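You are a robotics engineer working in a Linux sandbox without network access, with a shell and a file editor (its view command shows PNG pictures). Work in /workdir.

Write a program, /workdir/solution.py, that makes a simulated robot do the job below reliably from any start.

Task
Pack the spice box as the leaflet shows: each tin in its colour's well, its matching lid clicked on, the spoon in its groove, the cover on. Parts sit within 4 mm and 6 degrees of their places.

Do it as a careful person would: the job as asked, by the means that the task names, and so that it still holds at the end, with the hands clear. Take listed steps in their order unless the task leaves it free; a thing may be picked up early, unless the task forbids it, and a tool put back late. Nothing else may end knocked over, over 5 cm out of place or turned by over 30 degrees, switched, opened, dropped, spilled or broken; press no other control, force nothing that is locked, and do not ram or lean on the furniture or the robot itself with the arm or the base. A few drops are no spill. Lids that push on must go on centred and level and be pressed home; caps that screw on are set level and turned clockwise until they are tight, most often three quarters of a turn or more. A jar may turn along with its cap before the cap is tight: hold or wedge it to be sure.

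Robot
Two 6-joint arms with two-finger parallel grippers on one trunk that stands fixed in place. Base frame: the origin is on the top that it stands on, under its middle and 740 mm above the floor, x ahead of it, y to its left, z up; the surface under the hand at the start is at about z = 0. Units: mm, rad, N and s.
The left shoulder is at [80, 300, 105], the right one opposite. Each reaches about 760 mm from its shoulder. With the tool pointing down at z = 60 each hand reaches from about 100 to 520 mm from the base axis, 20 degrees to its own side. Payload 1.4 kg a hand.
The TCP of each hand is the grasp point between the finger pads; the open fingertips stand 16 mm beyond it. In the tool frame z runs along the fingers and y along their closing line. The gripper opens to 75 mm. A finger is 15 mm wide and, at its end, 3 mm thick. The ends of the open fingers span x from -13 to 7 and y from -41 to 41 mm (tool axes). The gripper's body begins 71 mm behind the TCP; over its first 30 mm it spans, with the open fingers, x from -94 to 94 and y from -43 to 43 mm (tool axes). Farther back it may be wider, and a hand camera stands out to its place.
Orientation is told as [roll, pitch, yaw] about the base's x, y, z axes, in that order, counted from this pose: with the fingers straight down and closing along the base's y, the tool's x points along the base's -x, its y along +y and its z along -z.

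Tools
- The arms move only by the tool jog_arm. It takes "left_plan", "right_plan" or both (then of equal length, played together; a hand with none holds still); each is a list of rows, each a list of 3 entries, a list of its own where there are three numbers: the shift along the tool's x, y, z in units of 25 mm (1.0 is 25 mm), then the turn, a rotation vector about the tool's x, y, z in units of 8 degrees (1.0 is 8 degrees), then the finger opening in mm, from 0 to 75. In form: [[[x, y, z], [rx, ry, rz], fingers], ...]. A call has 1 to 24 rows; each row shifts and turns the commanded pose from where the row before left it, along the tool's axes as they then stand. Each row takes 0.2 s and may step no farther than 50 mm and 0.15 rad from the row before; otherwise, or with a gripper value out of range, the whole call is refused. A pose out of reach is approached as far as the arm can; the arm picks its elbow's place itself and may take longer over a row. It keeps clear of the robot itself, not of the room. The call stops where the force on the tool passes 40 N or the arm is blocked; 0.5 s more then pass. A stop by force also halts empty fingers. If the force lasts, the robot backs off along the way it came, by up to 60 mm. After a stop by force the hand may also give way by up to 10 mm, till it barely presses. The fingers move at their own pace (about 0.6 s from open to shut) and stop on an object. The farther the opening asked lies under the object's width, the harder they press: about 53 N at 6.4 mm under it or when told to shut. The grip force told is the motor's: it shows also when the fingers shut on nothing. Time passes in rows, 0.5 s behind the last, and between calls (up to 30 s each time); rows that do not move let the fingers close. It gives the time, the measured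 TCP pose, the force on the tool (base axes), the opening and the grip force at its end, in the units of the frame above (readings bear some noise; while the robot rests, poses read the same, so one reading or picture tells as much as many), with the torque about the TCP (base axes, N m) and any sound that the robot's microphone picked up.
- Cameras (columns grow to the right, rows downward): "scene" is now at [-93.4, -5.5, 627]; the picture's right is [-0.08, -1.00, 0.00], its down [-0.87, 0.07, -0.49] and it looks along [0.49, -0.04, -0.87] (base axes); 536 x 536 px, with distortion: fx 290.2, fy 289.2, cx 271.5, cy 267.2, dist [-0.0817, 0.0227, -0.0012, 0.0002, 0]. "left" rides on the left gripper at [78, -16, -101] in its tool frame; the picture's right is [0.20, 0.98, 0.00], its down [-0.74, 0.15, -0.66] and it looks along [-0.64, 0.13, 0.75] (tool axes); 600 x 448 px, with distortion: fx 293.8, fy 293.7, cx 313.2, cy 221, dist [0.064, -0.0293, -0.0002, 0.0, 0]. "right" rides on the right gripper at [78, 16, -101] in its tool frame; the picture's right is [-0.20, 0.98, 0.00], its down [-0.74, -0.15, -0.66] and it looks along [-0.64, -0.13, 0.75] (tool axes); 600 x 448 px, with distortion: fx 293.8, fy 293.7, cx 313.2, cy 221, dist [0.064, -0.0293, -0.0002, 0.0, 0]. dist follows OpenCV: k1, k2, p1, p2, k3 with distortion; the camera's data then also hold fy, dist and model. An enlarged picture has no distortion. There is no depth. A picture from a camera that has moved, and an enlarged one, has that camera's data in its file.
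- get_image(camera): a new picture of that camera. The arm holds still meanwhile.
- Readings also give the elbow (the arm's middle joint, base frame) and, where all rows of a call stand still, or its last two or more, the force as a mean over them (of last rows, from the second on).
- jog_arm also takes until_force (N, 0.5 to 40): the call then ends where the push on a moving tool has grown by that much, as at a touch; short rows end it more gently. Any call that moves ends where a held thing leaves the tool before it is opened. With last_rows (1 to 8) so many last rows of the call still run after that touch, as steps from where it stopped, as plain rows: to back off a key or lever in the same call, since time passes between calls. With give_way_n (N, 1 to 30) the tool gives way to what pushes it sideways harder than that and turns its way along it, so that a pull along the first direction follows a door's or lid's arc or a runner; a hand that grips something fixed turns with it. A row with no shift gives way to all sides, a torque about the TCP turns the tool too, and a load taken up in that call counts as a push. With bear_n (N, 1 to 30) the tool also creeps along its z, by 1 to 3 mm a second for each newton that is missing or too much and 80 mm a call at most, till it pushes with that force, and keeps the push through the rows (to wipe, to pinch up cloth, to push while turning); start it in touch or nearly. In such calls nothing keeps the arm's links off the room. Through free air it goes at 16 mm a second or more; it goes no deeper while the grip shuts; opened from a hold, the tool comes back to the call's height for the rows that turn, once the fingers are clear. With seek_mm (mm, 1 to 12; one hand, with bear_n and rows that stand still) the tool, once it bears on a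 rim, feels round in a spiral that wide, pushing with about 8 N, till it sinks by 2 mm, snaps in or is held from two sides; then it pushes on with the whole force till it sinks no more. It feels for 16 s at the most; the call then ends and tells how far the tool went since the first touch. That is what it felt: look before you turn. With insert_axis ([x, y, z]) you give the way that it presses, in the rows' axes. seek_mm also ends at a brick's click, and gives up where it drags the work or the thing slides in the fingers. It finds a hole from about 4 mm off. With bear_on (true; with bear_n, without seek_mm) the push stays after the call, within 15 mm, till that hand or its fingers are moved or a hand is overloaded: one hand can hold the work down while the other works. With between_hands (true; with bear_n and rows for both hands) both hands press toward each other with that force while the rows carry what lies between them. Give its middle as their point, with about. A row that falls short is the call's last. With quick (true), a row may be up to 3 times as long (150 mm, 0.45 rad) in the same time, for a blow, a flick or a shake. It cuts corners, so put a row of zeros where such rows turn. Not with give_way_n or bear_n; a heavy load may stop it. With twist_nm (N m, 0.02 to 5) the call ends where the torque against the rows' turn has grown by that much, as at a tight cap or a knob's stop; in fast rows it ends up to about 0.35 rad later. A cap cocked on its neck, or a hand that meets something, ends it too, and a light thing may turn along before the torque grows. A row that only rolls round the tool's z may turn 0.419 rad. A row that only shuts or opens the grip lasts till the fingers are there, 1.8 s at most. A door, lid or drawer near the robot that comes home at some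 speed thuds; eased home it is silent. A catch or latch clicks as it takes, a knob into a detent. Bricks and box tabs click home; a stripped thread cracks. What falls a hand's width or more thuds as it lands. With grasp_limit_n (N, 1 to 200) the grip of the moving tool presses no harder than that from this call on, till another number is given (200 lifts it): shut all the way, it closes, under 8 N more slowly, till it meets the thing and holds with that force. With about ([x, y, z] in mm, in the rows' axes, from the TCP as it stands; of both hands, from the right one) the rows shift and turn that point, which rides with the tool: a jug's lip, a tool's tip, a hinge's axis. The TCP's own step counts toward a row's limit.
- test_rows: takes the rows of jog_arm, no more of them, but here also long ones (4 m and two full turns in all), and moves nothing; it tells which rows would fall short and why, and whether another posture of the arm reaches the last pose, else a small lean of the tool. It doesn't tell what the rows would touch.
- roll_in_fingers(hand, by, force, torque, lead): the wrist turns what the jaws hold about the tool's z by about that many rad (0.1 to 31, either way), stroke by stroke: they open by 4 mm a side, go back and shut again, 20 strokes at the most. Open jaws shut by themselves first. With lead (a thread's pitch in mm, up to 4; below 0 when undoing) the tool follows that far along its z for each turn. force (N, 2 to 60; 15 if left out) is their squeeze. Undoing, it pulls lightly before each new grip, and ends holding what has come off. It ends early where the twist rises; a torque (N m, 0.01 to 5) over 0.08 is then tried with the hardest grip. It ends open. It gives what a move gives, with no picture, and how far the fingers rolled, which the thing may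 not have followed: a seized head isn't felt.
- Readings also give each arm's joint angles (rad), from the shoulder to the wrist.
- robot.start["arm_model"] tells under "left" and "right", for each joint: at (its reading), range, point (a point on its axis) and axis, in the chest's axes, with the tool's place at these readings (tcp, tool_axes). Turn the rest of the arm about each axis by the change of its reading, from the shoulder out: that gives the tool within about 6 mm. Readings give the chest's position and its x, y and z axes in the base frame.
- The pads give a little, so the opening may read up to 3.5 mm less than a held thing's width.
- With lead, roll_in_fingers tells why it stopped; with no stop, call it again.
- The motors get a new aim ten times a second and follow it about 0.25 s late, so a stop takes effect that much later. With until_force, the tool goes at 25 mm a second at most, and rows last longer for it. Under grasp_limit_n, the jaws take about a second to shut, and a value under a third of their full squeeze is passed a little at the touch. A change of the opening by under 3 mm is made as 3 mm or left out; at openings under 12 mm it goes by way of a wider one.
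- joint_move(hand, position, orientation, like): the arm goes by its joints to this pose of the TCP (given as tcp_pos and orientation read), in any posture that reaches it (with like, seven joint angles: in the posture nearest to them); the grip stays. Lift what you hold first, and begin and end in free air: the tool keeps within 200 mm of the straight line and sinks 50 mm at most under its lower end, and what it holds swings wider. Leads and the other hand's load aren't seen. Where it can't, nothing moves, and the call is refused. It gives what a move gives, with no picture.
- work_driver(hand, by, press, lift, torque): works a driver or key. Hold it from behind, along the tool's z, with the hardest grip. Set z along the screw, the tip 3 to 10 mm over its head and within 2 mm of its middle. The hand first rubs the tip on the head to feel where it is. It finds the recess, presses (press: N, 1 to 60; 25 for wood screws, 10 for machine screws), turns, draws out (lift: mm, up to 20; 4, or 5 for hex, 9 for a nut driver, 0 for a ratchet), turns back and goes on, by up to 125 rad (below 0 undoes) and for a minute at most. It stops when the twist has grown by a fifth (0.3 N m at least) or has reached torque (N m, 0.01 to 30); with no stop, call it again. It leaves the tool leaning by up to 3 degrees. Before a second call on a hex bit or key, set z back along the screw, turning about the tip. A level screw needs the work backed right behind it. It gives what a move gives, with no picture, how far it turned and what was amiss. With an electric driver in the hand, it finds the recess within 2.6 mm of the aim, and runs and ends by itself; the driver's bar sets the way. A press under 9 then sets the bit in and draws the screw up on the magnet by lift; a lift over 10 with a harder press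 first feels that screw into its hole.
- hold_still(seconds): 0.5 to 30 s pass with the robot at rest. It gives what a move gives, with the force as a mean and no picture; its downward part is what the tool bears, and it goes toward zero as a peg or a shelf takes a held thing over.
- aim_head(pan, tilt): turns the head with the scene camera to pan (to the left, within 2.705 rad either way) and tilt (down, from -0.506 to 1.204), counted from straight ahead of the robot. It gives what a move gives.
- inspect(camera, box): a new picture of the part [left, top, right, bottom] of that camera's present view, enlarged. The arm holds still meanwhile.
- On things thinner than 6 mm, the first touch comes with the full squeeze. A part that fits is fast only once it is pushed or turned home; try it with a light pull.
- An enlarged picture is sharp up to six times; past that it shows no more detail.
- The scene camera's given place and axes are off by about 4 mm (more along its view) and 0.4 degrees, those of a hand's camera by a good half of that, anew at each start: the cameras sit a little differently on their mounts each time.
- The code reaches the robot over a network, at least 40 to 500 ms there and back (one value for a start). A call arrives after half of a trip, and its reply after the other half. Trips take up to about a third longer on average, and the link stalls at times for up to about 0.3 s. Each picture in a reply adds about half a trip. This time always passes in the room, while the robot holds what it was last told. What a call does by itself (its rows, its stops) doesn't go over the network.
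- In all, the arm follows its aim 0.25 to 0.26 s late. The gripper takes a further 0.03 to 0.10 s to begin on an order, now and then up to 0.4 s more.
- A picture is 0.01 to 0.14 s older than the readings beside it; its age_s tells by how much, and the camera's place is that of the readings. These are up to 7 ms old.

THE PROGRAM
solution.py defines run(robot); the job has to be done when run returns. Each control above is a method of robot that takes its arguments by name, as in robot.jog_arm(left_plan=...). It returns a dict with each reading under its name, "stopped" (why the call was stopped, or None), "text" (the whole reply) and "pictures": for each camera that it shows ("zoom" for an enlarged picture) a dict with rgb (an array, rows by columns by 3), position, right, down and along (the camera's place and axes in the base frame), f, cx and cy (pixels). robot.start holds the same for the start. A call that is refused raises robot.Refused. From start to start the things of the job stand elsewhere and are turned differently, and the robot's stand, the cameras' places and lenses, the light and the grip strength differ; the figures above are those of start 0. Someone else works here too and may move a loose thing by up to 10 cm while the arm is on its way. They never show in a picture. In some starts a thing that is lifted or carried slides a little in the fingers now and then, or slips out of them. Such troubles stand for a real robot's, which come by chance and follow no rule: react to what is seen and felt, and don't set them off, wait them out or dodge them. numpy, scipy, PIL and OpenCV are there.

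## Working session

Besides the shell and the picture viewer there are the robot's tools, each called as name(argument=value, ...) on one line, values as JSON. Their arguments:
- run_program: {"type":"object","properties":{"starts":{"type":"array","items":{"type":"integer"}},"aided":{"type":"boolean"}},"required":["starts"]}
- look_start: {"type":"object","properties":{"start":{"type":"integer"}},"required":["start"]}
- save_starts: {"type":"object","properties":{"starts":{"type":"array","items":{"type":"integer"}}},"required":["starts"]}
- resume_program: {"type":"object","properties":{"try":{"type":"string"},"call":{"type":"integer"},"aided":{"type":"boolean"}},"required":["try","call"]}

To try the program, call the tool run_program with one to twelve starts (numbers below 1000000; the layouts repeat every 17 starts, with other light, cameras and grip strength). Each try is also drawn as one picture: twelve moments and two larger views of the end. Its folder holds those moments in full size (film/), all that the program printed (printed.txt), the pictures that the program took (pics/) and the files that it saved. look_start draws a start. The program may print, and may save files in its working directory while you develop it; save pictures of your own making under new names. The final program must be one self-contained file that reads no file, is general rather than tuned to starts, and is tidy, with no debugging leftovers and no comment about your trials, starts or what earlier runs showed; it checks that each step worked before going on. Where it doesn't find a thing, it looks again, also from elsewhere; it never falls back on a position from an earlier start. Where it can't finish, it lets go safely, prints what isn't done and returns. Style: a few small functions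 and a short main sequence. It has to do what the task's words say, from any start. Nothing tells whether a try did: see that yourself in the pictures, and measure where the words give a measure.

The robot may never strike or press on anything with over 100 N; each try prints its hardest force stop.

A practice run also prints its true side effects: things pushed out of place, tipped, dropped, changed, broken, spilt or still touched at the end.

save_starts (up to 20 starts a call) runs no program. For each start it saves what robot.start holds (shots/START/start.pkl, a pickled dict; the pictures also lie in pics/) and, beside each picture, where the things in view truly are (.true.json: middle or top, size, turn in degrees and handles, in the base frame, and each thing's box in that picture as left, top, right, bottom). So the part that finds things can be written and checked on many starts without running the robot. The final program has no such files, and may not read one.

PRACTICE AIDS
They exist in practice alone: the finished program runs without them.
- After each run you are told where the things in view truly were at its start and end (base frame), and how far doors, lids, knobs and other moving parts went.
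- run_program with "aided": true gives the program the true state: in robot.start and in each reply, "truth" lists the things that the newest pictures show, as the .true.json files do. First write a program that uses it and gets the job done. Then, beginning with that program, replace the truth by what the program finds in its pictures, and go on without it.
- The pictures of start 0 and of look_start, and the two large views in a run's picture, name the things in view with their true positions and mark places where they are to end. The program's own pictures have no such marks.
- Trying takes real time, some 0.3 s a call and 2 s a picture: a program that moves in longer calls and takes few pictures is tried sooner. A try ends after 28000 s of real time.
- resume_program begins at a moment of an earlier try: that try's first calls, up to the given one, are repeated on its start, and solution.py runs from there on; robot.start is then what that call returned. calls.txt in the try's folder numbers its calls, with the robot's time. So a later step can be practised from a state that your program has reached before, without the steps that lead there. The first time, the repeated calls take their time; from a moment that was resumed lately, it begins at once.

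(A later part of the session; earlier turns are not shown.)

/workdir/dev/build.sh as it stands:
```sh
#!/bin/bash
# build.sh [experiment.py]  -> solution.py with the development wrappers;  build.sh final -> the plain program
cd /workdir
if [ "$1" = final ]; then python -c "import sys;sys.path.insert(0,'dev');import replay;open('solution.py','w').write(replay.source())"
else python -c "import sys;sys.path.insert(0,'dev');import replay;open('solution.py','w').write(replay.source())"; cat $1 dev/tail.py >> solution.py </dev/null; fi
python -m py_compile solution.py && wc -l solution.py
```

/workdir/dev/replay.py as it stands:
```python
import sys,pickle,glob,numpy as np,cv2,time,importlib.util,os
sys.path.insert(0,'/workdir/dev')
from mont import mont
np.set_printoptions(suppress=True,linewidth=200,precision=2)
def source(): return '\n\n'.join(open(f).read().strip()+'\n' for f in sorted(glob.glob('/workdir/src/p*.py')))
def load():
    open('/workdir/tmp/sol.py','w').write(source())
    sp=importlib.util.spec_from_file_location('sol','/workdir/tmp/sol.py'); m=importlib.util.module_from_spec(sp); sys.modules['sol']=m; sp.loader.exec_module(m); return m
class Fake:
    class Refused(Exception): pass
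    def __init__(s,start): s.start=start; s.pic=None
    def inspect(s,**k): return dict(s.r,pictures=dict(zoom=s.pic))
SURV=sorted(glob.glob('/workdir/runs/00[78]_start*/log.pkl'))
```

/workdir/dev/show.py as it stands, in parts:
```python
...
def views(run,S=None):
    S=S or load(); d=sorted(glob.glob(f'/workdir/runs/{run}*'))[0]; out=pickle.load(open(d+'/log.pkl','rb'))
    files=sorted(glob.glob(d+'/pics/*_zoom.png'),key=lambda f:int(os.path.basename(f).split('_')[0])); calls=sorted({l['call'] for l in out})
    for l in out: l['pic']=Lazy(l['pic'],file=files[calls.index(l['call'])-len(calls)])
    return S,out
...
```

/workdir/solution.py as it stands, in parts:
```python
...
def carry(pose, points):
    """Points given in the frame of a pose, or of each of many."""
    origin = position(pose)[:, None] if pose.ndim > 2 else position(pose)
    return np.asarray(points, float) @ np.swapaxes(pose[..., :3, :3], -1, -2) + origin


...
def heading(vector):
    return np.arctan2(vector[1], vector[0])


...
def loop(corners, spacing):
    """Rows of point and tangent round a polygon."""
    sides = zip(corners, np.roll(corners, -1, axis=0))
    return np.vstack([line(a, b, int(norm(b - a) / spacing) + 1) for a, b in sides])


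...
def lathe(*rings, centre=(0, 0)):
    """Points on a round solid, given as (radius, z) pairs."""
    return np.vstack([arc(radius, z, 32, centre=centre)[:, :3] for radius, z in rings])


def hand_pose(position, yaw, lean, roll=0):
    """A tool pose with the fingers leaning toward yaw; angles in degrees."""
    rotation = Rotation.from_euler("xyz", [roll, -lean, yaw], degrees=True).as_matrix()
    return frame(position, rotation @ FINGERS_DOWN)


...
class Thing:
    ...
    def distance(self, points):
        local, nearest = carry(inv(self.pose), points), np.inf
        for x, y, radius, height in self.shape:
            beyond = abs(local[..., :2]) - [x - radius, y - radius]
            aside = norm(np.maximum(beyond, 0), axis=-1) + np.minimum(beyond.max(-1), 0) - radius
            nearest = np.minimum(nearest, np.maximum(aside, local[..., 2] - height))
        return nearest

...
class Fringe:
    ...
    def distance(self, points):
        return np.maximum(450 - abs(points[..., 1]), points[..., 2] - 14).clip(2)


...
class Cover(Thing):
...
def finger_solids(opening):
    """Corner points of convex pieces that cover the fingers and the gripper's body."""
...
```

```bash
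cd /workdir && cat src/p5_task.py
```

```text
# ---------------------------------------------------------------- the job

# Where each hand goes to look over the table: position, yaw and lean. It waits at the last.
LOOKOUTS = {
    "left": [((170, 130, 180), -58, 5), ((160, -100, 160), -110, 20), ((100, 140, 140), -25, 0), ((330, 200, 170), -20, 10),
             ((340, 110, 170), 0, 15), ((400, 150, 150), -60, 20), ((500, 270, 140), 10, 20), ((470, 380, 140), 20, 20),
             ((230, 320, 160), 55, 10), ((300, 330, 200), 5, 10)],
    "right": [((150, -170, 180), 55, 5), ((150, -140, 160), 10, 10), ((330, -20, 160), 15, 15), ((340, 40, 160), 50, 20),
              ((420, 20, 150), 60, 30), ((300, -200, 180), 30, 10), ((500, -410, 150), 5, 25), ((320, -440, 160), 0, 10),
              ((300, -410, 160), -60, 10), ((210, -310, 140), -55, 10), ((300, -310, 200), 0, 10)],
}
HOVER = 45
ODD_LEANS = (35, 0, 40, -10, 45, -20, 50, -30, -40, 60, -50, 70, -60, -70, 78, -78, 85, -85)  # for things that stand far, near or fallen


class Bench:
    """The arms and all that is known to stand on the table."""

    def __init__(self, robot):
        self.arms = self.left, self.right = Arm(robot, "left"), Arm(robot, "right")
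        self.busy, self.table, self.lost_box = None, None, False
        self.fixtures = [Fringe(), Post(np.zeros(3), 60, 600)] + [Post(arm.points[0], 45, 250) for arm in self.arms]
        self.box, self.cover, self.leaflet = Box(), Cover(), Leaflet("leaflet")
        self.parts = [kind(colour) for row in ROWS for kind in (Tin, Lid) for colour in row] + [Spoon(), self.cover]

    def others(self, *these):
        return [thing for thing in [self.leaflet, self.box, *self.parts] if thing.pose is not None and thing not in these]

    def around(self, thing, place):
        """What stands round a thing at this place, but not what it rests in."""
        return [other for other in self.others(thing) + self.fixtures if other.distance(carry(place, UP * thing.middle / 2)) > 3]

    # ---- moving

    def route(self, arm, goal):
        """Poses that lead to goal, just high enough to pass over everything, with the arm drawn in if need be."""
        points = arm.outline(max(arm.width, arm.grip))
        if arm.load:
            points = np.r_[points, loop(arm.load.solids(arm.hold)[0][:16], 12)[:, :3]]
        best, most = None, -np.inf
        for height, reach in product(range(60, 230, 10), (np.inf, 400)):
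            way = arm.swing(arm.over(arm.pose, height), arm.over(goal, height), reach)
            swept = carry(np.array(way), points)
            room = min([15, swept[..., 2].min() - 32] + [thing.distance(swept).min() for thing in self.others(arm.load)])
            if room > most + 1:
                best, most = way, room
            if most > 14:
                break
        return best + [goal]

    def travel(self, arm, goal):
        self.clear_for(arm)
        arm.anchor()
        arrived = arm.move(*self.route(arm, goal))
        if arm.load:
            self.check_hold(arm)
        if not arrived:
            raise Trouble(f"the {arm.side} arm was stopped on its way")

    def clear_for(self, arm):
        """Send the other arm to where it waits."""
        if self.busy not in (None, arm):
            self.travel(self.busy, hand_pose(*LOOKOUTS[self.busy.side][-1]))
        self.busy = arm

    def usable(self, arm, thing, place, hands, opening, costs=0, margin=1):
        """Numbers of those hand poses round the thing at place that are free and in reach, the roomiest and easiest first."""
        hands = np.array(hands)
        points, bearings = carry(hands, arm.outline(opening)), heading((position(hands) - arm.points[0]).T)
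        easiest = Rotation.from_rotvec(np.outer(bearings, UP)) * Rotation.from_matrix(hand_pose(UP, 0, 20)[:3, :3])
        strain, rolled = abs((Rotation.from_matrix(hands[:, :3, :3]) * easiest.inv()).as_rotvec()[:, 2]), abs(hands[:, 2, 1])
        free = (points[..., 2].min(1) > thing.bottom(place)) & (strain < 1.8) & (rolled < 0.75)
        if not free.any():
            return
        around = self.around(thing, place)
        room = np.min([other.distance(points).min(1) for other in around], axis=0)
        sights = np.linspace(position(hands @ arm.mount), position(place) + UP * thing.grip.height / 2, 31)[1::2]
        blind = np.min([other.distance(sights).min(0) for other in around], axis=0) < 0
        for k in np.argsort(8 * strain + 6 * blind + 10 * rolled + costs - np.minimum(room, 14)):
            if free[k] and room[k] > margin and arm.posture(raised(hands[k], HOVER))[1] and arm.posture(hands[k])[1]:
                yield k

    def landings(self, arm, thing, hold, goals):
        """Poses in which the arm can set the thing down, goal by goal."""
        for goal in goals:
            poses = [goal @ upright((0, 0, 0), spin) for spin in np.radians(thing.spins)]
            yield from (poses[k] for k in self.usable(arm, thing, goal, [pose @ inv(hold) for pose in poses], thing.grip.width + thing.slack))

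    def passable(self, arm, hand):
        """Whether the arm gets to this pose without meeting the robot, and with some room to spare."""
        self.clear_for(arm)
        around = [frame(shift) @ hand for shift in arc(10, -5, 4)[:, :3]]
        return arm.allows(self.route(arm, raised(hand, HOVER)) + around + [raised(hand, HOVER + 15)])

    def plan(self, arm, thing, leans, goals, margin):
        """A hand pose for taking the thing so that it can be brought to one of the goals, and its pose in that hand."""
        arm.grip = thing.grip.opening
        for lean in leans:
            hands, holds = zip(*[(thing.pose @ hand, hold) for hand, hold in thing.grasps(lean)])
            askew = np.array([norm(gap(thing.pose, hand @ hold)[3:]) for hand, hold in zip(hands, holds)])
            for k in islice(self.usable(arm, thing, thing.pose, hands, arm.grip, 30 * askew, margin), 10):
                if next(self.landings(arm, thing, holds[k], goals), None) is not None and self.passable(arm, hands[k]):
                    return hands[k], holds[k]
        return None

    def choose(self, thing):
        """How to take a thing, with room to spare if possible: the arm, the plan, and what is to follow."""
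        arms = sorted(self.arms, key=lambda arm: arm.radius(thing.pose))
        ranks = [[(arm, thing.leans + ODD_LEANS, goals, self.set_down) for arm in arms] for goals in thing.resting(self.free_places(thing))]
        if not thing.tilted:
            ranks[0].insert(0, (self.left, thing.leans, [self.box.pose @ thing.seat], self.seat))
        for options, margin in product(ranks, (6, 1)):
            for arm, leans, goals, sequel in options:
                plan = self.plan(arm, thing, leans, goals, margin)
                if plan:
                    return arm, plan, sequel
        return thing.lose("is out of both hands' reach")

    def free_places(self, thing):
        """Bare places on the table that both arms reach, the roomiest first."""
        yaw = heading(self.box.pose[:3, 0])
        places = [upright(spot, yaw) for spot in block(range(200, 340, 20), range(-160, 100, 20), self.table[:1, 2])]
        points = np.array([loop(thing.solids(place)[0][:16], 12)[:, :3] for place in places])
        room = np.min([other.distance(points).min(1) for other in self.others(thing) + self.fixtures], axis=0)
        far = np.array([max(arm.radius(place) for arm in self.arms) for place in places])
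        return [places[k] for k in np.argsort(0.2 * far - np.minimum(room, 45))[:5] if room[k] > 10]

    # ---- finding

    def vacant(self, spots, height, room):
        """Those spots over which there is this much room at this height."""
        for other in self.others():
            spots = spots[other.distance(spots + UP * height) > room]
        return spots

    def spot(self, views, things, middle=0, radius=np.inf):
        """Find things that stand on the table. Where two claim one place, the better match has it."""
        for thing in things:
            thing.pose = None
        spots = self.vacant(self.table[norm(self.table - middle, axis=1) < radius], 0, 8)
        finds = []
        for view in views:
            view = view.without([big.solids(big.pose)[0] for big in (self.box, self.cover) if big.pose is not None], 0)
            finds += [find(view, thing, spots, thing.turns) for thing in things]
            view.maps.clear()
        finds = [one for one in finds if one.score > one.thing.doubt / 2]

        def support(one):
            agreeing = [other for other in finds if other.thing is one.thing and norm(position(other.pose - one.pose)) < 15]
            return sum(other.score for other in agreeing) / one.thing.doubt, one.score

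        for one in sorted(finds, key=support, reverse=True):
            free = all(rival.distance(position(one.pose)) > 8 for rival in things if rival.pose is not None)
            if one.thing.pose is None and support(one)[0] > 1 and free:
                one.thing.pose, one.thing.last = one.pose, position(one.pose)

    def tour(self):
        """Pictures from all lookouts, each with the arm that took it and its joint angles."""
        shots = []
        for arm in self.arms:
            arm.anchor()
            arm.move(raised(arm.pose, 40))
        for arm in self.arms:
            arm.grip = 75
            for lookout in LOOKOUTS[arm.side]:
                with suppress(Trouble):
                    self.travel(arm, hand_pose(*lookout))
                shots.append((arm, arm.look(), arm.joints))
        return shots

    def survey(self):
        """Look over the whole table, calibrate both arms on the box, and find the parts."""
        shots = self.tour()
        best = max((find_box(view, self.box, upright(position(view.pose) * [1, 1, 0])) for _, view, _ in shots), key=lambda one: one.count)
        fits = [find_box(view, self.box, level(best.pose)) for _, view, _ in shots]
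        sightings = [(*shot, found.pose) for shot, found in zip(shots, fits) if found.share > 0.8 and found.count > 250]
        if {arm for arm, *_ in sightings} != set(self.arms):
            raise Trouble("the box is not to be seen")
        self.box.pose = calibrate(self.arms, sightings)
        self.table = block(range(30, 740, 4), range(-520, 520, 4), [self.box.pose[2, 3]])
        for arm, view, joints in shots:
            view.pose = arm.forward(joints + arm.offsets)[0] @ arm.mount
        views = [view for _, view, _ in shots]
        self.leaflet.pose = find_leaflet(views, self.leaflet, block(range(300, 740, 12), range(-300, 520, 12), self.table[:1, 2]))
        self.take_stock(views)

    def take_stock(self, views):
        """Find the parts that are not yet packed. One that does not show is taken to be where it was last seen."""
        loose = {part: part.pose for part in self.parts if not part.packed}
        self.spot(views, [self.cover])
        self.spot(views, [part for part in loose if part is not self.cover])
        for part, pose in loose.items():
            part.pose = pose if part.pose is None else part.pose

    def spot_anywhere(self, views, thing):
        """Find a part that may have come to rest at any tilt, also on the box, in it, or on the cover."""
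        thing.pose = None
        bigs = [big for big in (self.box, self.cover) if big.pose is not None]
        tops = [carry(big.pose, block(range(-130, 131, 4), range(-112, 113, 4), [big.shape[0][3] - 4])) for big in bigs]
        spots = self.vacant(np.vstack([self.table, *tops]), thing.middle, thing.middle * 0.7 - 3)
        seats = carry(self.box.pose, [(x, y, thing.seat[2, 3] + z) for x, y in (*WELLS.values(), thing.seat[:2, 3]) for z in (0, 4, 8)])
        twins = [other.solids(other.pose)[0] for other in self.others() if thing.colour and other.colour == thing.colour and not other.packed]
        rings = [carry(self.box.pose, lathe((27, 28), centre=well)) for colour, well in WELLS.items() if colour == thing.colour]
        woods = [big.solids(big.pose)[0] for big in bigs]
        finds = find_all([view.without(twins, 0) for view in views], thing, np.r_[spots, seats], thing.turns, 0)
        finds += find_all([view.without(twins + rings, 0) for view in views], thing, spots, thing.tumbles, 0.03)
        finds += find_all([view.without(twins + woods, 0) for view in views], thing, spots, thing.turns + thing.tumbles, 0.03)

        def merit(one):
            sunk = thing.bottom(one.pose) < self.table[0, 2] - 13
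            buried = len(self.vacant(position(one.pose)[None] + one.pose[:3, 2] * thing.middle, 0, -8)) == 0
            tried = sum(norm(position(one.pose) - guess) < 20 for guess in thing.guesses)
            tumbled, far = one.pose[2, 2] < 0.99, norm(position(one.pose) - thing.last) / 300
            return one.score / 2 ** (0.3 * tumbled + far + tried + 2 * (sunk or buried))

        if not finds:
            raise Trouble(f"the {thing.name} is not to be seen")
        thing.pose = way_up(views, thing, max(finds, key=merit).pose)
        thing.guesses.append(position(thing.pose))

    def search(self, thing):
        """Look over the table again, for a missing part and for any that have been moved."""
        views = [view for _, view, _ in self.tour()]
        self.take_stock(views)
        self.spot_anywhere(views, thing)

    def place_box(self, pose):
        self.box.pose = pose
        for part in self.box.contents:
            part.pose = pose @ part.seat

    def sight_box(self, view):
        """Measure from close by where the box stands."""
        found = refit(view, self.box, level(self.box.pose), (3, 3, 2, 0.3, 0.3, 0.5))
        if found.share < 0.5:
            self.lost_box = True
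            raise Trouble("the box is not where it was")
        self.place_box(found.pose)

    def search_box(self):
        fits = [find_box(view, self.box, level(self.box.pose), (60, 60, 2, 0.3, 0.3, 15)) for _, view, _ in self.tour()]
        self.place_box(max(fits, key=lambda one: one.count * one.share ** 3).pose)
        self.lost_box = False

    # ---- handling

    def check_hold(self, arm):
        arm.load.last = position(arm.pose)
        if abs(arm.width - arm.load.grip.width) > 5:
            lost, arm.load = arm.load, None
            lost.lose("is not in the fingers")

    def look_at_load(self, arm):
        """Measure how the load sits in the fingers; returns the picture with the load blanked out."""
        self.check_hold(arm)
        pose = arm.pose @ arm.hold
        view = arm.look(position(pose), arm.load.zoom)
        found = refit(view, arm.load, pose, arm.load.give)
        arm.hold = inv(arm.pose) @ found.pose
        return view.without(arm.load.opaque(found.pose))

    def look_at(self, arm, thing):
        """Measure from close by where a thing stands."""
        view = arm.look(position(thing.pose), thing.zoom)
        sight = line(position(view.pose), position(thing.pose), 20)[:-3, :3]
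        for other in self.around(thing, thing.pose):
            if other in self.parts and other.distance(sight).min() < 20:
                view = view.without(other.opaque(other.pose))
        found = refit(view, thing, thing.pose, (5, 5, 4, 5, 5, 5) if thing.tilted else (5, 5, 4, 1.5, 1.5, 2))
        if not recognised(view, thing, found, [part for part in self.parts if type(part) is type(thing)]):
            self.spot([arm.look()], [thing], position(thing.pose), 140)
            raise Trouble(f"the {thing.name} is not where it was")
        thing.pose = way_up([view], thing, found.pose) if thing.guesses else found.pose
        if thing.pose is not found.pose:
            raise Trouble(f"the {thing.name} lies another way up")

    def pick(self, arm, thing, hand, hold):
        """Steer the fingers round a thing by sight, shut them and lift it."""
        grasp = inv(thing.handle) @ hand
        self.travel(arm, raised(hand, HOVER))
        for height in (25, 0, 0, 0, 0):
            self.look_at(arm, thing)
            goal = drawn_up(thing.handle @ grasp, height)
            if height == 0 and norm(gap(arm.pose, goal)[:3]) < 2.5:
                break
            if not arm.move(goal, stride=15):
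                raise Trouble(f"the arm was stopped at the {thing.name}")
            if arm.force[2] > 18:
                thing.lose("has something in its way")
        arm.fingers(0)
        arm.load, arm.hold = thing, hold
        self.check_hold(arm)
        thing.guesses.clear()
        arm.move(raised(arm.pose, 25), stride=15)
        self.look_at_load(arm)

    def approach(self, arm, goals):
        """Bring the load over the first goal in reach, turned as suits the hand best; returns that pose, if any."""
        for landing in self.landings(arm, arm.load, arm.hold, goals):
            if self.passable(arm, landing @ inv(arm.hold)):
                self.travel(arm, raised(landing, HOVER) @ inv(arm.hold))
                return landing
        return None

    def let_go(self, arm):
        self.check_hold(arm)
        thing, arm.load, pose = arm.load, None, arm.pose @ arm.hold
        thing.pose = level(pose) if pose[2, 2] > 0.85 else None
        arm.move(arm.pose, touch=True)
        arm.fingers(arm.width + thing.slack)
        if arm.width < arm.grip - 2:  # wedged against the box, which would come along
            arm.fingers(arm.width - 3)
        arm.move(drawn_up(arm.pose, HOVER), stride=15)

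    def set_down(self, arm):
        """Put the load on a free place or, failing that, back where it was."""
        thing = arm.load
        place = self.approach(arm, chain(*thing.resting(self.free_places(thing))))
        taken = place is None or not (bare(self.look_at_load(arm), position(place)) or thing.tilted)
        if taken:
            place = thing.pose
            self.travel(arm, raised(place, HOVER) @ inv(arm.hold))
        arm.move(raised(place, 12) @ inv(arm.hold), stride=15)
        arm.move(raised(place, -8) @ inv(arm.hold), stride=4, touch=True)
        self.let_go(arm)
        if taken:
            self.search(thing)

    def line_up(self, arm, seat):
        """Steer the load by sight to just over its seat in the box."""
        for height in (15, 6, 5, 5):
            self.sight_box(self.look_at_load(arm))
            goal = raised(self.box.pose @ seat, arm.load.depth + height)
            miss = gap(arm.pose @ arm.hold, goal)
            if norm(miss[:2]) < 1.5 and abs(miss[2]) < 4:
                break
            arm.move(goal @ inv(arm.hold), stride=15)

    def press_home(self, arm, seat):
        """Lower the load into its seat and tell whether it is home. A lid is pressed until it clicks."""
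        def sunk():
            return gap(seat, arm.pose @ arm.hold)[2] < 4.5

        arm.heard = ""
        arm.move(raised(seat, -3) @ inv(arm.hold), stride=4, touch=True)
        for force in arm.load.pushes:
            if "snap" in arm.heard or force > 20 and not sunk() or not arm.press(force):
                break
        arm.move(arm.pose, touch=True)
        return "snap" in arm.heard if isinstance(arm.load, Lid) else sunk()

    def seat(self, arm):
        """Put the load into the box, in up to three attempts."""
        thing = arm.load
        landing = self.approach(arm, [self.box.pose @ thing.seat])
        if landing is None:
            raise Trouble(f"the {thing.name} can't be brought to its seat as it is held")
        seat = inv(self.box.pose) @ landing
        for _ in range(3):
            self.line_up(arm, seat)
            if self.press_home(arm, self.box.pose @ seat):
                self.let_go(arm)
                return self.confirm(arm, thing, seat)
            arm.move(raised(self.box.pose @ seat, thing.depth + 15) @ inv(arm.hold), stride=10)
            arm.anchor()
        raise Trouble(f"the {thing.name} does not go home")

    def confirm(self, arm, thing, seat):
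        """Check by sight that the part lies in its seat. A lid's click is proof enough."""
        thing.packed = True
        if not isinstance(thing, Lid):
            view = arm.look(position(thing.pose), thing.zoom)
            found = refit(view, thing, self.box.pose @ seat, (2, 2, 2, 2, 2, 2))
            box = refit(view.without(thing.opaque(found.pose)), self.box, self.box.pose, (2, 2, 2, 0.3, 0.3, 0.5))
            miss = gap(box.pose @ seat, found.pose)
            if found.share < 0.4 or norm(miss[:2]) > thing.play or miss[2] > 6 or norm(miss[3:]) > 0.09:
                thing.pose, thing.packed = found.pose, False
                raise Trouble(f"the {thing.name} does not lie in its seat")
        self.box.contents.append(thing)

    def recover(self):
        """Put down whatever a hand still holds."""
        for arm in self.arms:
            if arm.load:
                arm.move(raised(arm.pose, 25), stride=15)
                self.set_down(arm)

    def advance(self, thing):
        """Bring a part to its seat or, if the left arm can't, to a place from where it can."""
        self.recover()
        if self.lost_box:
            self.search_box()
        if thing.pose is None:
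            self.search(thing)
        arm, plan, sequel = self.choose(thing)
        self.pick(arm, thing, *plan)
        sequel(arm)

    def withdraw(self):
        """Leave the hands empty and clear of the table."""
        for step in (self.recover, self.recover, partial(self.clear_for, None)):
            with suppress(Trouble, self.left.robot.Refused):
                step()


def repeat(step, until):
    for _ in range(15):
        try:
            step()
        except Trouble as trouble:
            print(f"Setback: {trouble}.")
        if until():
            return
    raise Trouble("fifteen attempts were not enough")


def run(robot):
    bench = Bench(robot)
    try:
        repeat(bench.survey, until=lambda: bench.box.pose is not None)
        for part in bench.parts:
            repeat(partial(bench.advance, part), until=lambda: part.packed)
    except (Trouble, robot.Refused) as trouble:
        print(f"Giving up: {trouble}.")
    bench.withdraw()
    missing = [part.name for part in bench.parts if not part.packed]
    print("Not packed: " + ", ".join(missing) if missing else "The spice box is packed.")
```

```bash
cd /workdir && cat dev/x_flip.py; ls runs/040_start106; grep -v test_rows runs/040_start106/out.txt | awk '{print substr($0,1,200)}' | grep -n -i -B14 -A8 -m1 "stop" | head -60
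```

```text
# experiment: turn tins upside down on purpose, then pack them
import os as _os
def run(robot):
    n = int(_os.getcwd().split("start")[-1])
    s = Bench(robot); s.survey(); by = {t.name: t for t in s.parts}; report = []
    for name in [("red", "white"), ("blue", "yellow"), ("black", "green"), ("brown", "orange"), ("white", "blue"), ("purple", "black")][n % 6]:
        t = by[name + " tin"]
        try:
            for grip, tilt in ((0, 90), (1, 155)):
                for _ in range(3):
                    try:
                        t.grips, t.rests = [Tin.grips[grip]], [(tilt, 0)]
                        t.resting = lambda places: Tin.resting(t, places)[1:]
                        if t.pose is None: s.search(t)
                        for arm in sorted(s.arms, key=lambda a: a.radius(t.pose)):
                            plan = s.plan(arm, t, t.leans + ODD_LEANS, t.resting(s.free_places(t))[0], 1)
                            if plan: break
                        if not plan: raise Trouble("no plan to stage it")
                        s.pick(arm, t, *plan); t.pose = t.pose @ tipped(20, 0, 20); s.set_down(arm); break
                    except Trouble as e: say("STAGING TROUBLE", e); s.recover()
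            del t.grips, t.rests, t.resting
            t.pose = None; t.guesses = []; say("DROPPED", name)
            for k in range(8):
                try: s.advance(t)
                except Trouble: pass
                if t.packed: break
            report.append(f"{name}:{t.packed}/{k + 1}")
            s.recover()
        except Trouble as e:
            say("TROUBLE", e); report.append(f"{name}:{e}")
    s.withdraw(); print(*report)
calls.txt
film
film.png
log.pkl
moves.pkl
out.txt
pics
printed.txt
solution.py
27-  71.0 #45 box [418.9 103.5  -0.6] 0.64 [ 1.1  1.6 -2.7  0.3  3.3  2.9] [-0.7  1.6 -2.6  0.4 -1.4  1. ]
28-  71.0 #46   pick right white tin [ 440.3 -390.5   40.1] yaw 39 lean 44 roll -0
29- 104.9 #47       move r travel [ 440.3 -390.5   85.1] err [-0.2  0.5  0.2] [ 0.   0.6 -0. ] F [-1.6, 1.0, 0.1] w 64.00
30- 104.9 #48       fit look_at white tin v23 0.74/98 sc0.49 d [ 6.4 -0.3 -3.4] [1.9 0.9 0.5] at [ 449.6 -388.8   -2.5]
31- 106.4 #49       move r pick [ 447.1 -391.7   61.7] err [0.2 0.5 2.3] [0.1 0.1 0. ] F [-0.2, -0.4, 1.2] w 64.00
32- 106.4 #50       fit look_at white tin v24 0.88/116 sc0.37 d [ 1.3  0.8 -1. ] [-0.4 -0.1 -0.1] at [ 450.9 -387.9   -3.5]
33- 108.0 #51       move r pick [ 448.5 -390.8   35.7] err [ 0.4 -0.1 -1.6] [ 0.2  0.1 -0.1] F [-0.2, -0.6, 0.8] w 64.00
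34- 108.0 #52       fit look_at white tin v25 0.94/83 sc0.09 d [ 1.2  0.1 -0.7] [-0.   0.2  0.7] at [ 452.1 -387.8   -4.3]
35- 111.6 #54       move r pick [ 449.3 -391.    57.4] err [-1.5  0.6 -4.3] [ 0.2  0.5 -0.2] F [-0.4, -0.5, -1.1] w 42.60
36- 111.6 #55       fit look_at_load white tin v26 0.96/67 sc0.05 d [-0.9  0.8  2.9] [1.1 1.4 1.3] at [ 449.3 -387.3   16.6]
37- 111.6 #55   set_down white tin
38- 121.1 #58       move r travel [238.7 -31.7  71. ] err [ 0.7 -0.   8.4] [ 0.1 -0.4 -0.1] F [0.8, -2.8, 9.8] w 42.60
39- 121.1 #59       fit look_at_load white tin v27 0.99/70 sc-0.16 d [-0.5 -0.4 -0.2] [-0.2 -0.4  0.2] at [220.3  -0.4  74.1]
40- 123.1 #60       move r set_down [238.6 -31.6  37.7] err [ 3.7 10.8 48.2] [ 7.9 -0.3 -0.5] F [-4.8, 0.4, 26.7] w 42.60
41: 124.5 #61    > jog_arm {} {'stopped': 'stopped in row 3 (right hand): the force on the tool passed its limit at 40 N (the readings are from after the stop); the commanded pose is now the measured one
42- 124.5 #61       move r set_down [238.6 -31.6  17.7] err [-1.9 11.5 66.8] [ 9.6 -0.1  0.2] F [-0.4, 0.1, 0.0] w 42.60
43- 124.5 #61   let_go yaw -53 lean -53 roll 6 in box [-220.2  -89.1   75. ] F [-0.4, 0.1, 0.0]
44- 125.4 #62    > jog_arm {} {'stops so far': '1, the hardest at 40 N'}
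45- 125.4 #62       move r let_go [236.7 -20.1  84.5] err [ 0.6  0.9 -0.5] [ 0.2 -0.3  0.1] F [-0.7, 0.3, 0.2] w 42.60
46- 127.1 #63    > jog_arm {} {'stops so far': '1, the hardest at 40 N'}
47- 128.7 #64    > jog_arm {} {'stops so far': '1, the hardest at 40 N'}
48- 128.7 #64       move r let_go [234.8 -20.9 129.2] err [2.3 1.4 1.3] [ 0.4 -0.4  0.1] F [0.7, -0.2, -1.4] w 54.50
49- 128.7 #64   SEARCH white tin
```

```bash
cd /workdir && grep -v test_rows runs/040_start103/out.txt | awk '{print substr($0,1,190)}' | grep -n -B12 -A6 "another way up" | head -90; cat dev/show.py | head -60
```

```text
196- 486.4 #241       move r travel [198.4 -73.7  75.4] err [ 0.8  0.6 -0.7] [-0.4  0.1 -0.3] F [0.7, 1.1, 0.1] w 64.00
197- 486.4 #242       fit look_at blue tin v101 0.80/106 sc0.24 d [3.2 3.  1.1] [ 3.4 -8.9 -1.1] at [198.5 -31.2  25.2]
198- 486.4 #242       fit support blue tin v101 0.77/117 sc0.04 d [ 0.2  3.8 -0.5] [0.  5.  0.8] at [200.9 -66.3  24.8]
199- 486.4 #242       fit support blue tin v101 0.80/105 sc0.24 d [ 0.1  0.1 -0. ] [ 0.4 -6.8 -0.1] at [198.5 -31.   25.2]
200- 488.1 #243       move r pick [200.1 -70.9  55.1] err [ 0.2 -0.3  0.3] [-0.   0.  -0.2] F [-0.6, 0.2, 0.1] w 64.00
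201- 488.1 #244       fit look_at blue tin v102 0.80/105 sc0.30 d [ 0.7  0.1 -0.3] [ 0.4 -2.6 -0.1] at [199.2 -31.   24.9]
202- 488.1 #244       fit support blue tin v102 0.82/124 sc-0.11 d [0.1 2.9 0.1] [-0.4 -1.9  0.4] at [201.5 -67.   25. ]
203- 488.1 #244       fit support blue tin v102 0.81/107 sc0.30 d [ 0.  0. -0.] [ 0.1 -2.3 -0. ] at [199.2 -31.   24.9]
204- 489.7 #245       move r pick [201.4 -70.7  29.6] err [-0.2  0.1  0.1] [ 0.1 -0.3  0.2] F [-0.1, -0.7, 0.4] w 64.00
205- 489.7 #246       fit look_at blue tin v103 0.74/98 sc0.24 d [0.2 4.5 0.3] [ 1.8 -6.4  1.9] at [199.4 -26.6  25.2]
206- 489.7 #246       fit support blue tin v103 0.81/123 sc-0.15 d [-0.1 -3.8  0.1] [ 1.7 -2.7 -2.2] at [202.9 -69.3  24.3]
207- 489.7 #246       fit support blue tin v103 0.70/92 sc0.24 d [-0.2 -0.2 -0.3] [-0.7  1.6  0.4] at [199.2 -26.8  24.9]
208: 489.7 #246 TROUBLE the blue tin lies another way up
209- 489.7 #246 == advance blue tin [202.9 -65.4  24.3]
210- 489.7 #247   pick right blue tin [198.4 -29.3  28.7] yaw 84 lean -27 roll -22
211- 494.4 #248       move r travel [198.4 -29.3  73.7] err [-0.2 -0.9 -1. ] [ 0.1  0.6 -0.4] F [-0.4, -0.9, 0.6] w 64.00
212- 494.4 #249       fit look_at blue tin v104 0.65/53 sc0.64 d [-2.8 -7.   6.5] [-1.4 -2.4 -1.6] at [200.2 -72.5  30.8]
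213- 494.4 #249       fit support blue tin v104 0.96/80 sc0.63 d [ 0.  -1.2  0.4] [ 0.2 -3.2 -0.1] at [197.8 -34.7  31. ]
214- 494.4 #249       fit support blue tin v104 0.64/54 sc0.64 d [-0.1 -0.1  0.3] [-0.2 -0.  -0.1] at [200.1 -72.5  31. ]
215: 494.4 #249 TROUBLE the blue tin lies another way up
216- 494.4 #249 == advance blue tin [197.8 -33.5  30.6]
217- 494.4 #250   pick right blue tin [200.1 -73.4  35. ] yaw 96 lean 50 roll -3
218- 498.7 #251       move r travel [200.1 -73.4  80. ] err [0.9 1.1 0.9] [-0.1 -0.2  0.1] F [-0.2, 0.2, 0.9] w 64.00
219- 498.7 #252       fit look_at blue tin v105 0.78/103 sc0.28 d [ 2.3  3.8 -7. ] [-5.6  7.2 -2. ] at [200.1 -29.7  23.6]
220- 498.7 #252       fit support blue tin v105 0.75/114 sc-0.08 d [-0.2 -3.7  1.3] [-0.9 -0.1 -0.4] at [201.2 -72.2  28.6]
221- 498.7 #252       fit support blue tin v105 0.77/101 sc0.28 d [-0. -0.  0.] [-0.1  1.  -0.1] at [200.  -29.8  23.6]
222: 498.7 #252 TROUBLE the blue tin lies another way up
223- 498.7 #252 == advance blue tin [201.3 -68.5  27.3]
224- 498.7 #253   pick right blue tin [199.3 -34.   27.3] yaw 86 lean -25 roll -16
225- 503.3 #254       move r travel [199.3 -34.   72.3] err [-1.   1.4  1. ] [ 0.5  0.8 -0.1] F [0.5, 0.2, 0.4] w 64.00
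226- 503.3 #255       fit look_at blue tin v106 0.64/56 sc0.62 d [-1.5 -4.2  3.3] [4.7 0.9 1.5] at [199.8 -72.8  30.6]
227- 503.3 #255       fit support blue tin v106 0.95/84 sc0.63 d [ 0.  -1.1  0.2] [ 0.1  2.2 -0. ] at [197.5 -34.9  30.2]
228- 503.3 #255       fit support blue tin v106 0.64/56 sc0.62 d [-0.  0.  0.] [ 0.  -0.  -0.1] at [199.8 -72.7  30.6]
229: 503.3 #255 TROUBLE the blue tin lies another way up
230- 503.3 #255 == advance blue tin [197.5 -33.8  30.1]
231- 503.3 #256   pick right blue tin [199.6 -73.7  34.8] yaw 98 lean 49 roll -6
232- 507.6 #257       move r travel [199.6 -73.7  79.8] err [-1.1  0.4 -2.5] [-0.1  0.5  0.2] F [0.0, 0.7, 0.6] w 64.00
233- 507.6 #258       fit look_at blue tin v107 0.84/111 sc0.21 d [ 2.9  1.8 -5.1] [ 0.7 -8.2 -0.5] at [200.4 -32.   25. ]
234- 507.6 #258       fit support blue tin v107 0.74/112 sc0.05 d [ 0.2  3.5 -0.4] [0.8 1.5 1. ] at [202.5 -67.5  24.9]
235- 507.6 #258       fit support blue tin v107 0.83/110 sc0.21 d [ 0.1 -0.1  0.1] [ 0.4 -6.2 -0. ] at [200.5 -32.1  25.1]
--
393- 791.5 #429       fit support yellow tin v152 0.84/49 sc0.22 d [-0.5 -6.1  1.9] [-1.2 -6.5 -1.9] at [200.9 -50.7  -0.5]
394- 791.5 #429       fit support yellow tin v162 0.78/118 sc0.44 d [-4.  -4.4  5.6] [ 4.3 -4.6  0.4] at [201.9 -46.2  41.8]
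395- 791.5 #429       fit support yellow tin v162 0.73/96 sc0.31 d [2.1 2.6 0.4] [ 4.3 -6.2 -1. ] at [203.5 -41.9  -2.1]
396- 791.5 #429       fit support yellow tin v163 0.85/129 sc0.45 d [-5.  -2.9  7.2] [ 3.8 -6.6  0.1] at [201.  -44.6  43.4]
397- 791.5 #429       fit support yellow tin v163 0.75/99 sc0.33 d [3.1 2.2 1.5] [ 3.5 -6.5 -1.4] at [204.5 -42.4  -1. ]
398- 791.5 #429    anywhere yellow tin mid [203.7 -43.1  17.3] axis [0.1 0.1 1. ] tilt 8 views 152-172
399- 823.1 #430       move r travel [ 300. -310.  200.] err [ 0.4 -0.8 -0.1] [-0.1 -0.  -0.1] F [-0.3, 0.5, -0.5] w 75.00
400- 823.1 #431   pick left yellow tin [205.1 -38.5  39.3] yaw -65 lean 21 roll -8
401- 827.3 #432       move l travel [205.1 -38.5  84.3] err [-1.   0.6 -0.5] [0.1 0.4 0.5] F [0.0, 0.1, 0.9] w 64.00
402- 827.3 #433       fit look_at yellow tin v173 0.73/96 sc0.30 d [-2.3 -3.4  0.4] [ 3.4 -6.4 -8.6] at [199.1 -48.   -2.1]
403- 827.3 #433       fit support yellow tin v173 0.93/141 sc0.42 d [-1.1  2.9  3.7] [-0.4 -0.2  1.4] at [198.4 -45.   40.6]
404- 827.3 #433       fit support yellow tin v173 0.65/86 sc0.30 d [0.1 0.2 0. ] [ 0.3 -0.2  4.7] at [199.2 -47.8  -2.1]
405: 827.3 #433 TROUBLE the yellow tin lies another way up
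406- 827.3 #433 == advance yellow tin [199.5 -47.9  36.9]
407- 862.1 #434       move l travel [300. 330. 200.] err [1.  0.8 0.8] [ 0.2 -0.1 -0.4] F [-0.3, -0.8, -0.6] w 64.00
408- 862.1 #435   pick right yellow tin [197.6 -51.6  36.1] yaw 63 lean 45 roll 1
409- 866.0 #436       move r travel [197.6 -51.6  81.1] err [0.7 0.8 0.3] [-0.   0.2 -0.6] F [1.0, -0.3, 0.4] w 64.00
410- 866.0 #437       fit look_at yellow tin v174 0.89/135 sc0.42 d [3.3 6.4 6.8] [ 0.6  0.3 -3.4] at [202.8 -41.5  43.7]
411- 866.0 #437       fit support yellow tin v174 0.50/66 sc0.14 d [0.6 0.8 0.1] [-0.7  0.3 -1.1] at [202.8 -40.4   4.8]
# show.py run ids... : overlays of logged fits
import sys; sys.path.insert(0,'/workdir/dev')
from replay import *
class Lazy(dict):
    def __missing__(s,k): return cv2.imread(s['file'])[...,::-1].copy()
def views(run,S=None):
    S=S or load(); d=sorted(glob.glob(f'/workdir/runs/{run}*'))[0]; out=pickle.load(open(d+'/log.pkl','rb'))
    files=sorted(glob.glob(d+'/pics/*_zoom.png'),key=lambda f:int(os.path.basename(f).split('_')[0])); calls=sorted({l['call'] for l in out})
    for l in out: l['pic']=Lazy(l['pic'],file=files[calls.index(l['call'])-len(calls)])
    return S,out
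def view(S,l):
    v=S.View(l['pic'],l['pose'],l['balance'])
    if 'clear' in l: v.clear=np.float32(cv2.imdecode(l['clear'],0))
    return v
def overlay(S,l,fits=None):
    v=S.View(l['pic'],l['pose'],l['balance']); im=l['pic']['rgb']
    for f in (l['fits'] if fits is None else fits):
        for p,e in f['model'].items():
            for u in v.outline(e,f['pose'])[0]: cv2.circle(im,tuple(np.clip(u,-999,999).round().astype(int)),1,(0,255,0) if f['share']>.5 else (255,0,255),-1)
    return im
if __name__=='__main__':
    S=load(); ims=[]; L=None
    for a in sys.argv[1:]:
        if '_' in a: L=views(a,S)[1]; continue
        if a.startswith('t'): t=float(a[1:]); i=int(np.argmin([abs(l['t']-t)-1e-6*k for k,l in enumerate(L)]))
        else: i=int(a)
        im=overlay(S,L[i]); cv2.putText(im,f"{i} t{L[i]['t']:.0f}",(4,20),0,.7,(255,255,255),2); ims.append(im)
    n=len(ims); mont(ims,'/workdir/tmp/a.png',min(n,2) if n in(1,2,4) else 3 if n<=9 else 4,1 if n<=4 else .8 if n<=9 else .65)
```

```bash
cd /workdir && python dev/show.py 040_start106 27 040_start103 101 103 104 105 106 2>&1 | tail -3; python - <<'E'
import pickle
E
sed -n 1,27p runs/040_start106/out.txt | grep -v test_rows | cut -c1-160 | grep -i "cover"
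```

```text
  71.0 #45    spot cover[412, -239, -1]
```

View /workdir/tmp/a.png

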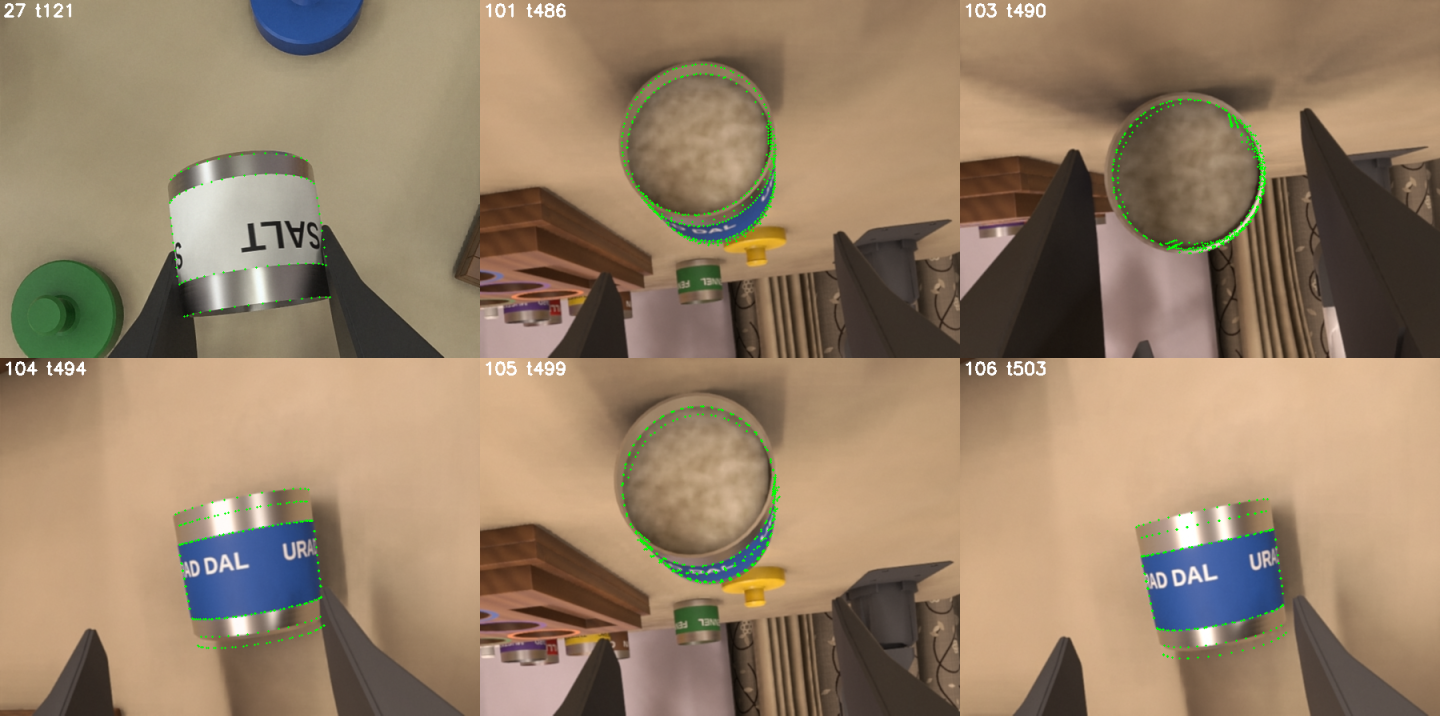

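```bash
cd /workdir && ls runs/040_start106/film; grep -n "^6[0-2]\b\|^ *6[0-2] " runs/040_start106/calls.txt | cut -c1-200; python - <<'E'
import pickle,numpy as np
m=pickle.load(open('runs/040_start106/moves.pkl','rb'))
print(type(m),len(m)); print(m[0] if isinstance(m,list) else m.keys())
E
cat tmp/tflip.py | head -50
```

```text
00_0s.png
01_28s.png
02_48s.png
03_71s.png
04_125s.png
05_152s.png
06_194s.png
07_251s.png
08_340s.png
09_423s.png
10_531s.png
11_638s.png
60:60 123.1 s jog_arm
61:61 124.5 s jog_arm
62:62 125.4 s jog_arm
<class 'list'> 169
('left', 1.1, array([ 4.69770386e+00, -4.00284753e-01, -7.70168057e+00,  1.99940833e-03,
       -3.80131134e-02, -3.97791473e-03]), 74.9, {}, array([0.01056791, 0.43283132, 1.1766679 , 1.50390995, 1.5639655 ,
       0.00853404]), array([ 0.1 ,  0.4 , -0.8 , -0.01, -0.05, -0.01]), 1)
import sys; sys.path.insert(0,'/workdir/dev')
from offline import *
import show
cv2.setNumThreads(1)
S=load(); FL=S.tipped(19.5,0,180)
def sup(v,t,g):
    F=S.refit(v,t,g,(3,3,3,4,4,3)); return [F.share,S.fit(v,{'inner':v.model(t,F.pose)['inner']},F.pose,[.3]*6).share,S.showing(v,t,F.pose)]
def line(tag,v,t,P):
    a,b=sup(v,t,P),sup(v,t,P@FL); return [*a,*b,b[0]*(1+b[1])-a[0]*(1+a[1]),b[0]+b[2]-a[0]-a[2]]
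if sys.argv[1]=='flip':
    L=show.views('038_',S)[1]; t=S.Tin('purple')
    for i,l in enumerate(L):
        for f in l['fits']:
            if f['who']=='look_at': print(i,np.array(line(i,show.view(S,l),t,f['pose'])))
else:
  out={}
  for run in sys.argv[1:]:
    R=Run(S,run); B=R.B; done=set()
    for i,f in enumerate(R.fs):
        p=json.load(open(f[:-3]+'json'))
        if p['f']<500: continue
        for t in B.parts:
            if not isinstance(t,S.Tin) or t.name in done or t.pose is None or np.linalg.norm(t.pose[:3,3]-p['position'])>240: continue
            v=R.look(B.left if t.pose[1,3]>0 else B.right,i,64)
            if abs(v.project(t.pose[:3,3])[0]-300)>50 or np.linalg.norm((B.left if t.pose[1,3]>0 else B.right).pose[:2,3]-t.pose[:2,3])>20: continue
            F=S.refit(v,t,t.pose,(5,5,4,1.5,1.5,2))
            if F.share>.5: done.add(t.name); out.setdefault(t.colour,[]).append(line(i,v,t,F.pose))
  for c,r in out.items(): r=np.array(r); print(f'{c:7}',len(r),r.mean(0),'max leads',r[:,6:].max(0))
```

View /workdir/runs/040_start106/film/04_125s.png

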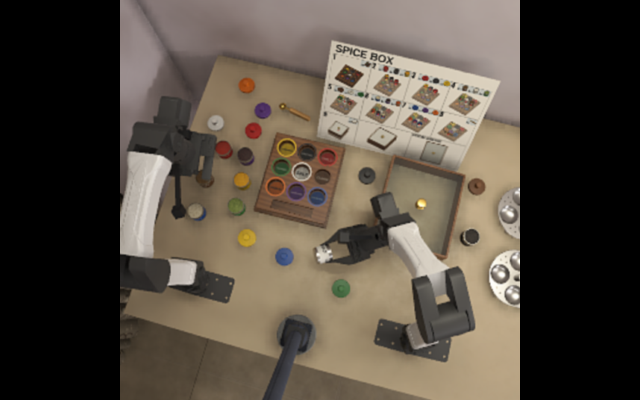

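```bash
cd /workdir && dev/build.sh >/dev/null 2>&1; cat > tmp/tc.py <<'E'
import sys; sys.path.insert(0,'/workdir/dev')
from replay import *
import show
S=load(); L=show.views('040_start106',S)[1]
P=[f['pose'] for l in L[:23] for f in l['fits'] if 'frame' in f['model'] and f['share']>.5]
print([ (p[:3,3].round(),round(np.degrees(S.heading(p[:3,0])))) for p in P][:4])
c=S.Cover(); c.pose=P[0]
body,*fingers=S.finger_solids(54.5)
edges=[S.loop(s[[0,1,5,4,6,7,3,2]],8)[:,:3] for s in fingers]
old=np.vstack([*edges,*fingers,body[:4],S.lathe((45,-71),(45,-110))])
new=S.loop(body[[0,1,3,2]],8)[:,:3]
for z in (85,71,26):
    h=S.hand_pose((238.6,-31.6,z),-53,-53,0)
    print(z,c.distance(S.carry(h,old)).min(),c.distance(S.carry(h,new)).min(), S.carry(h,old)[:,2].min())
E
python tmp/tc.py; cp tmp/final_v9.py solution.py; grep -n "cover" runs/040_start106/out.txt | grep -v test_rows | cut -c1-140 | head
```

```text
[(array([ 414., -238.,   -0.]), -3), (array([ 412., -239.,   -1.]), 177), (array([ 411., -234.,    0.]), 177), (array([ 410., -233.,   -1.]), 177)]
85 11.983689619018662 4.022337085311548 47.240793490981474
71 11.702716174158752 -6.745434261860083 33.240793490981474
26 2.709902779600398 -6.589431156794703 -11.759206509018526
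25:  71.0 #45    spot cover[412, -239, -1]
101: 205.2 #111    spot cover[415, -235, -1]
164: 308.2 #157    spot cover[415, -235, -1]
307: 470.5 #250    spot cover[415, -235, -1]
370: 573.0 #296    spot cover[415, -235, -1]
```

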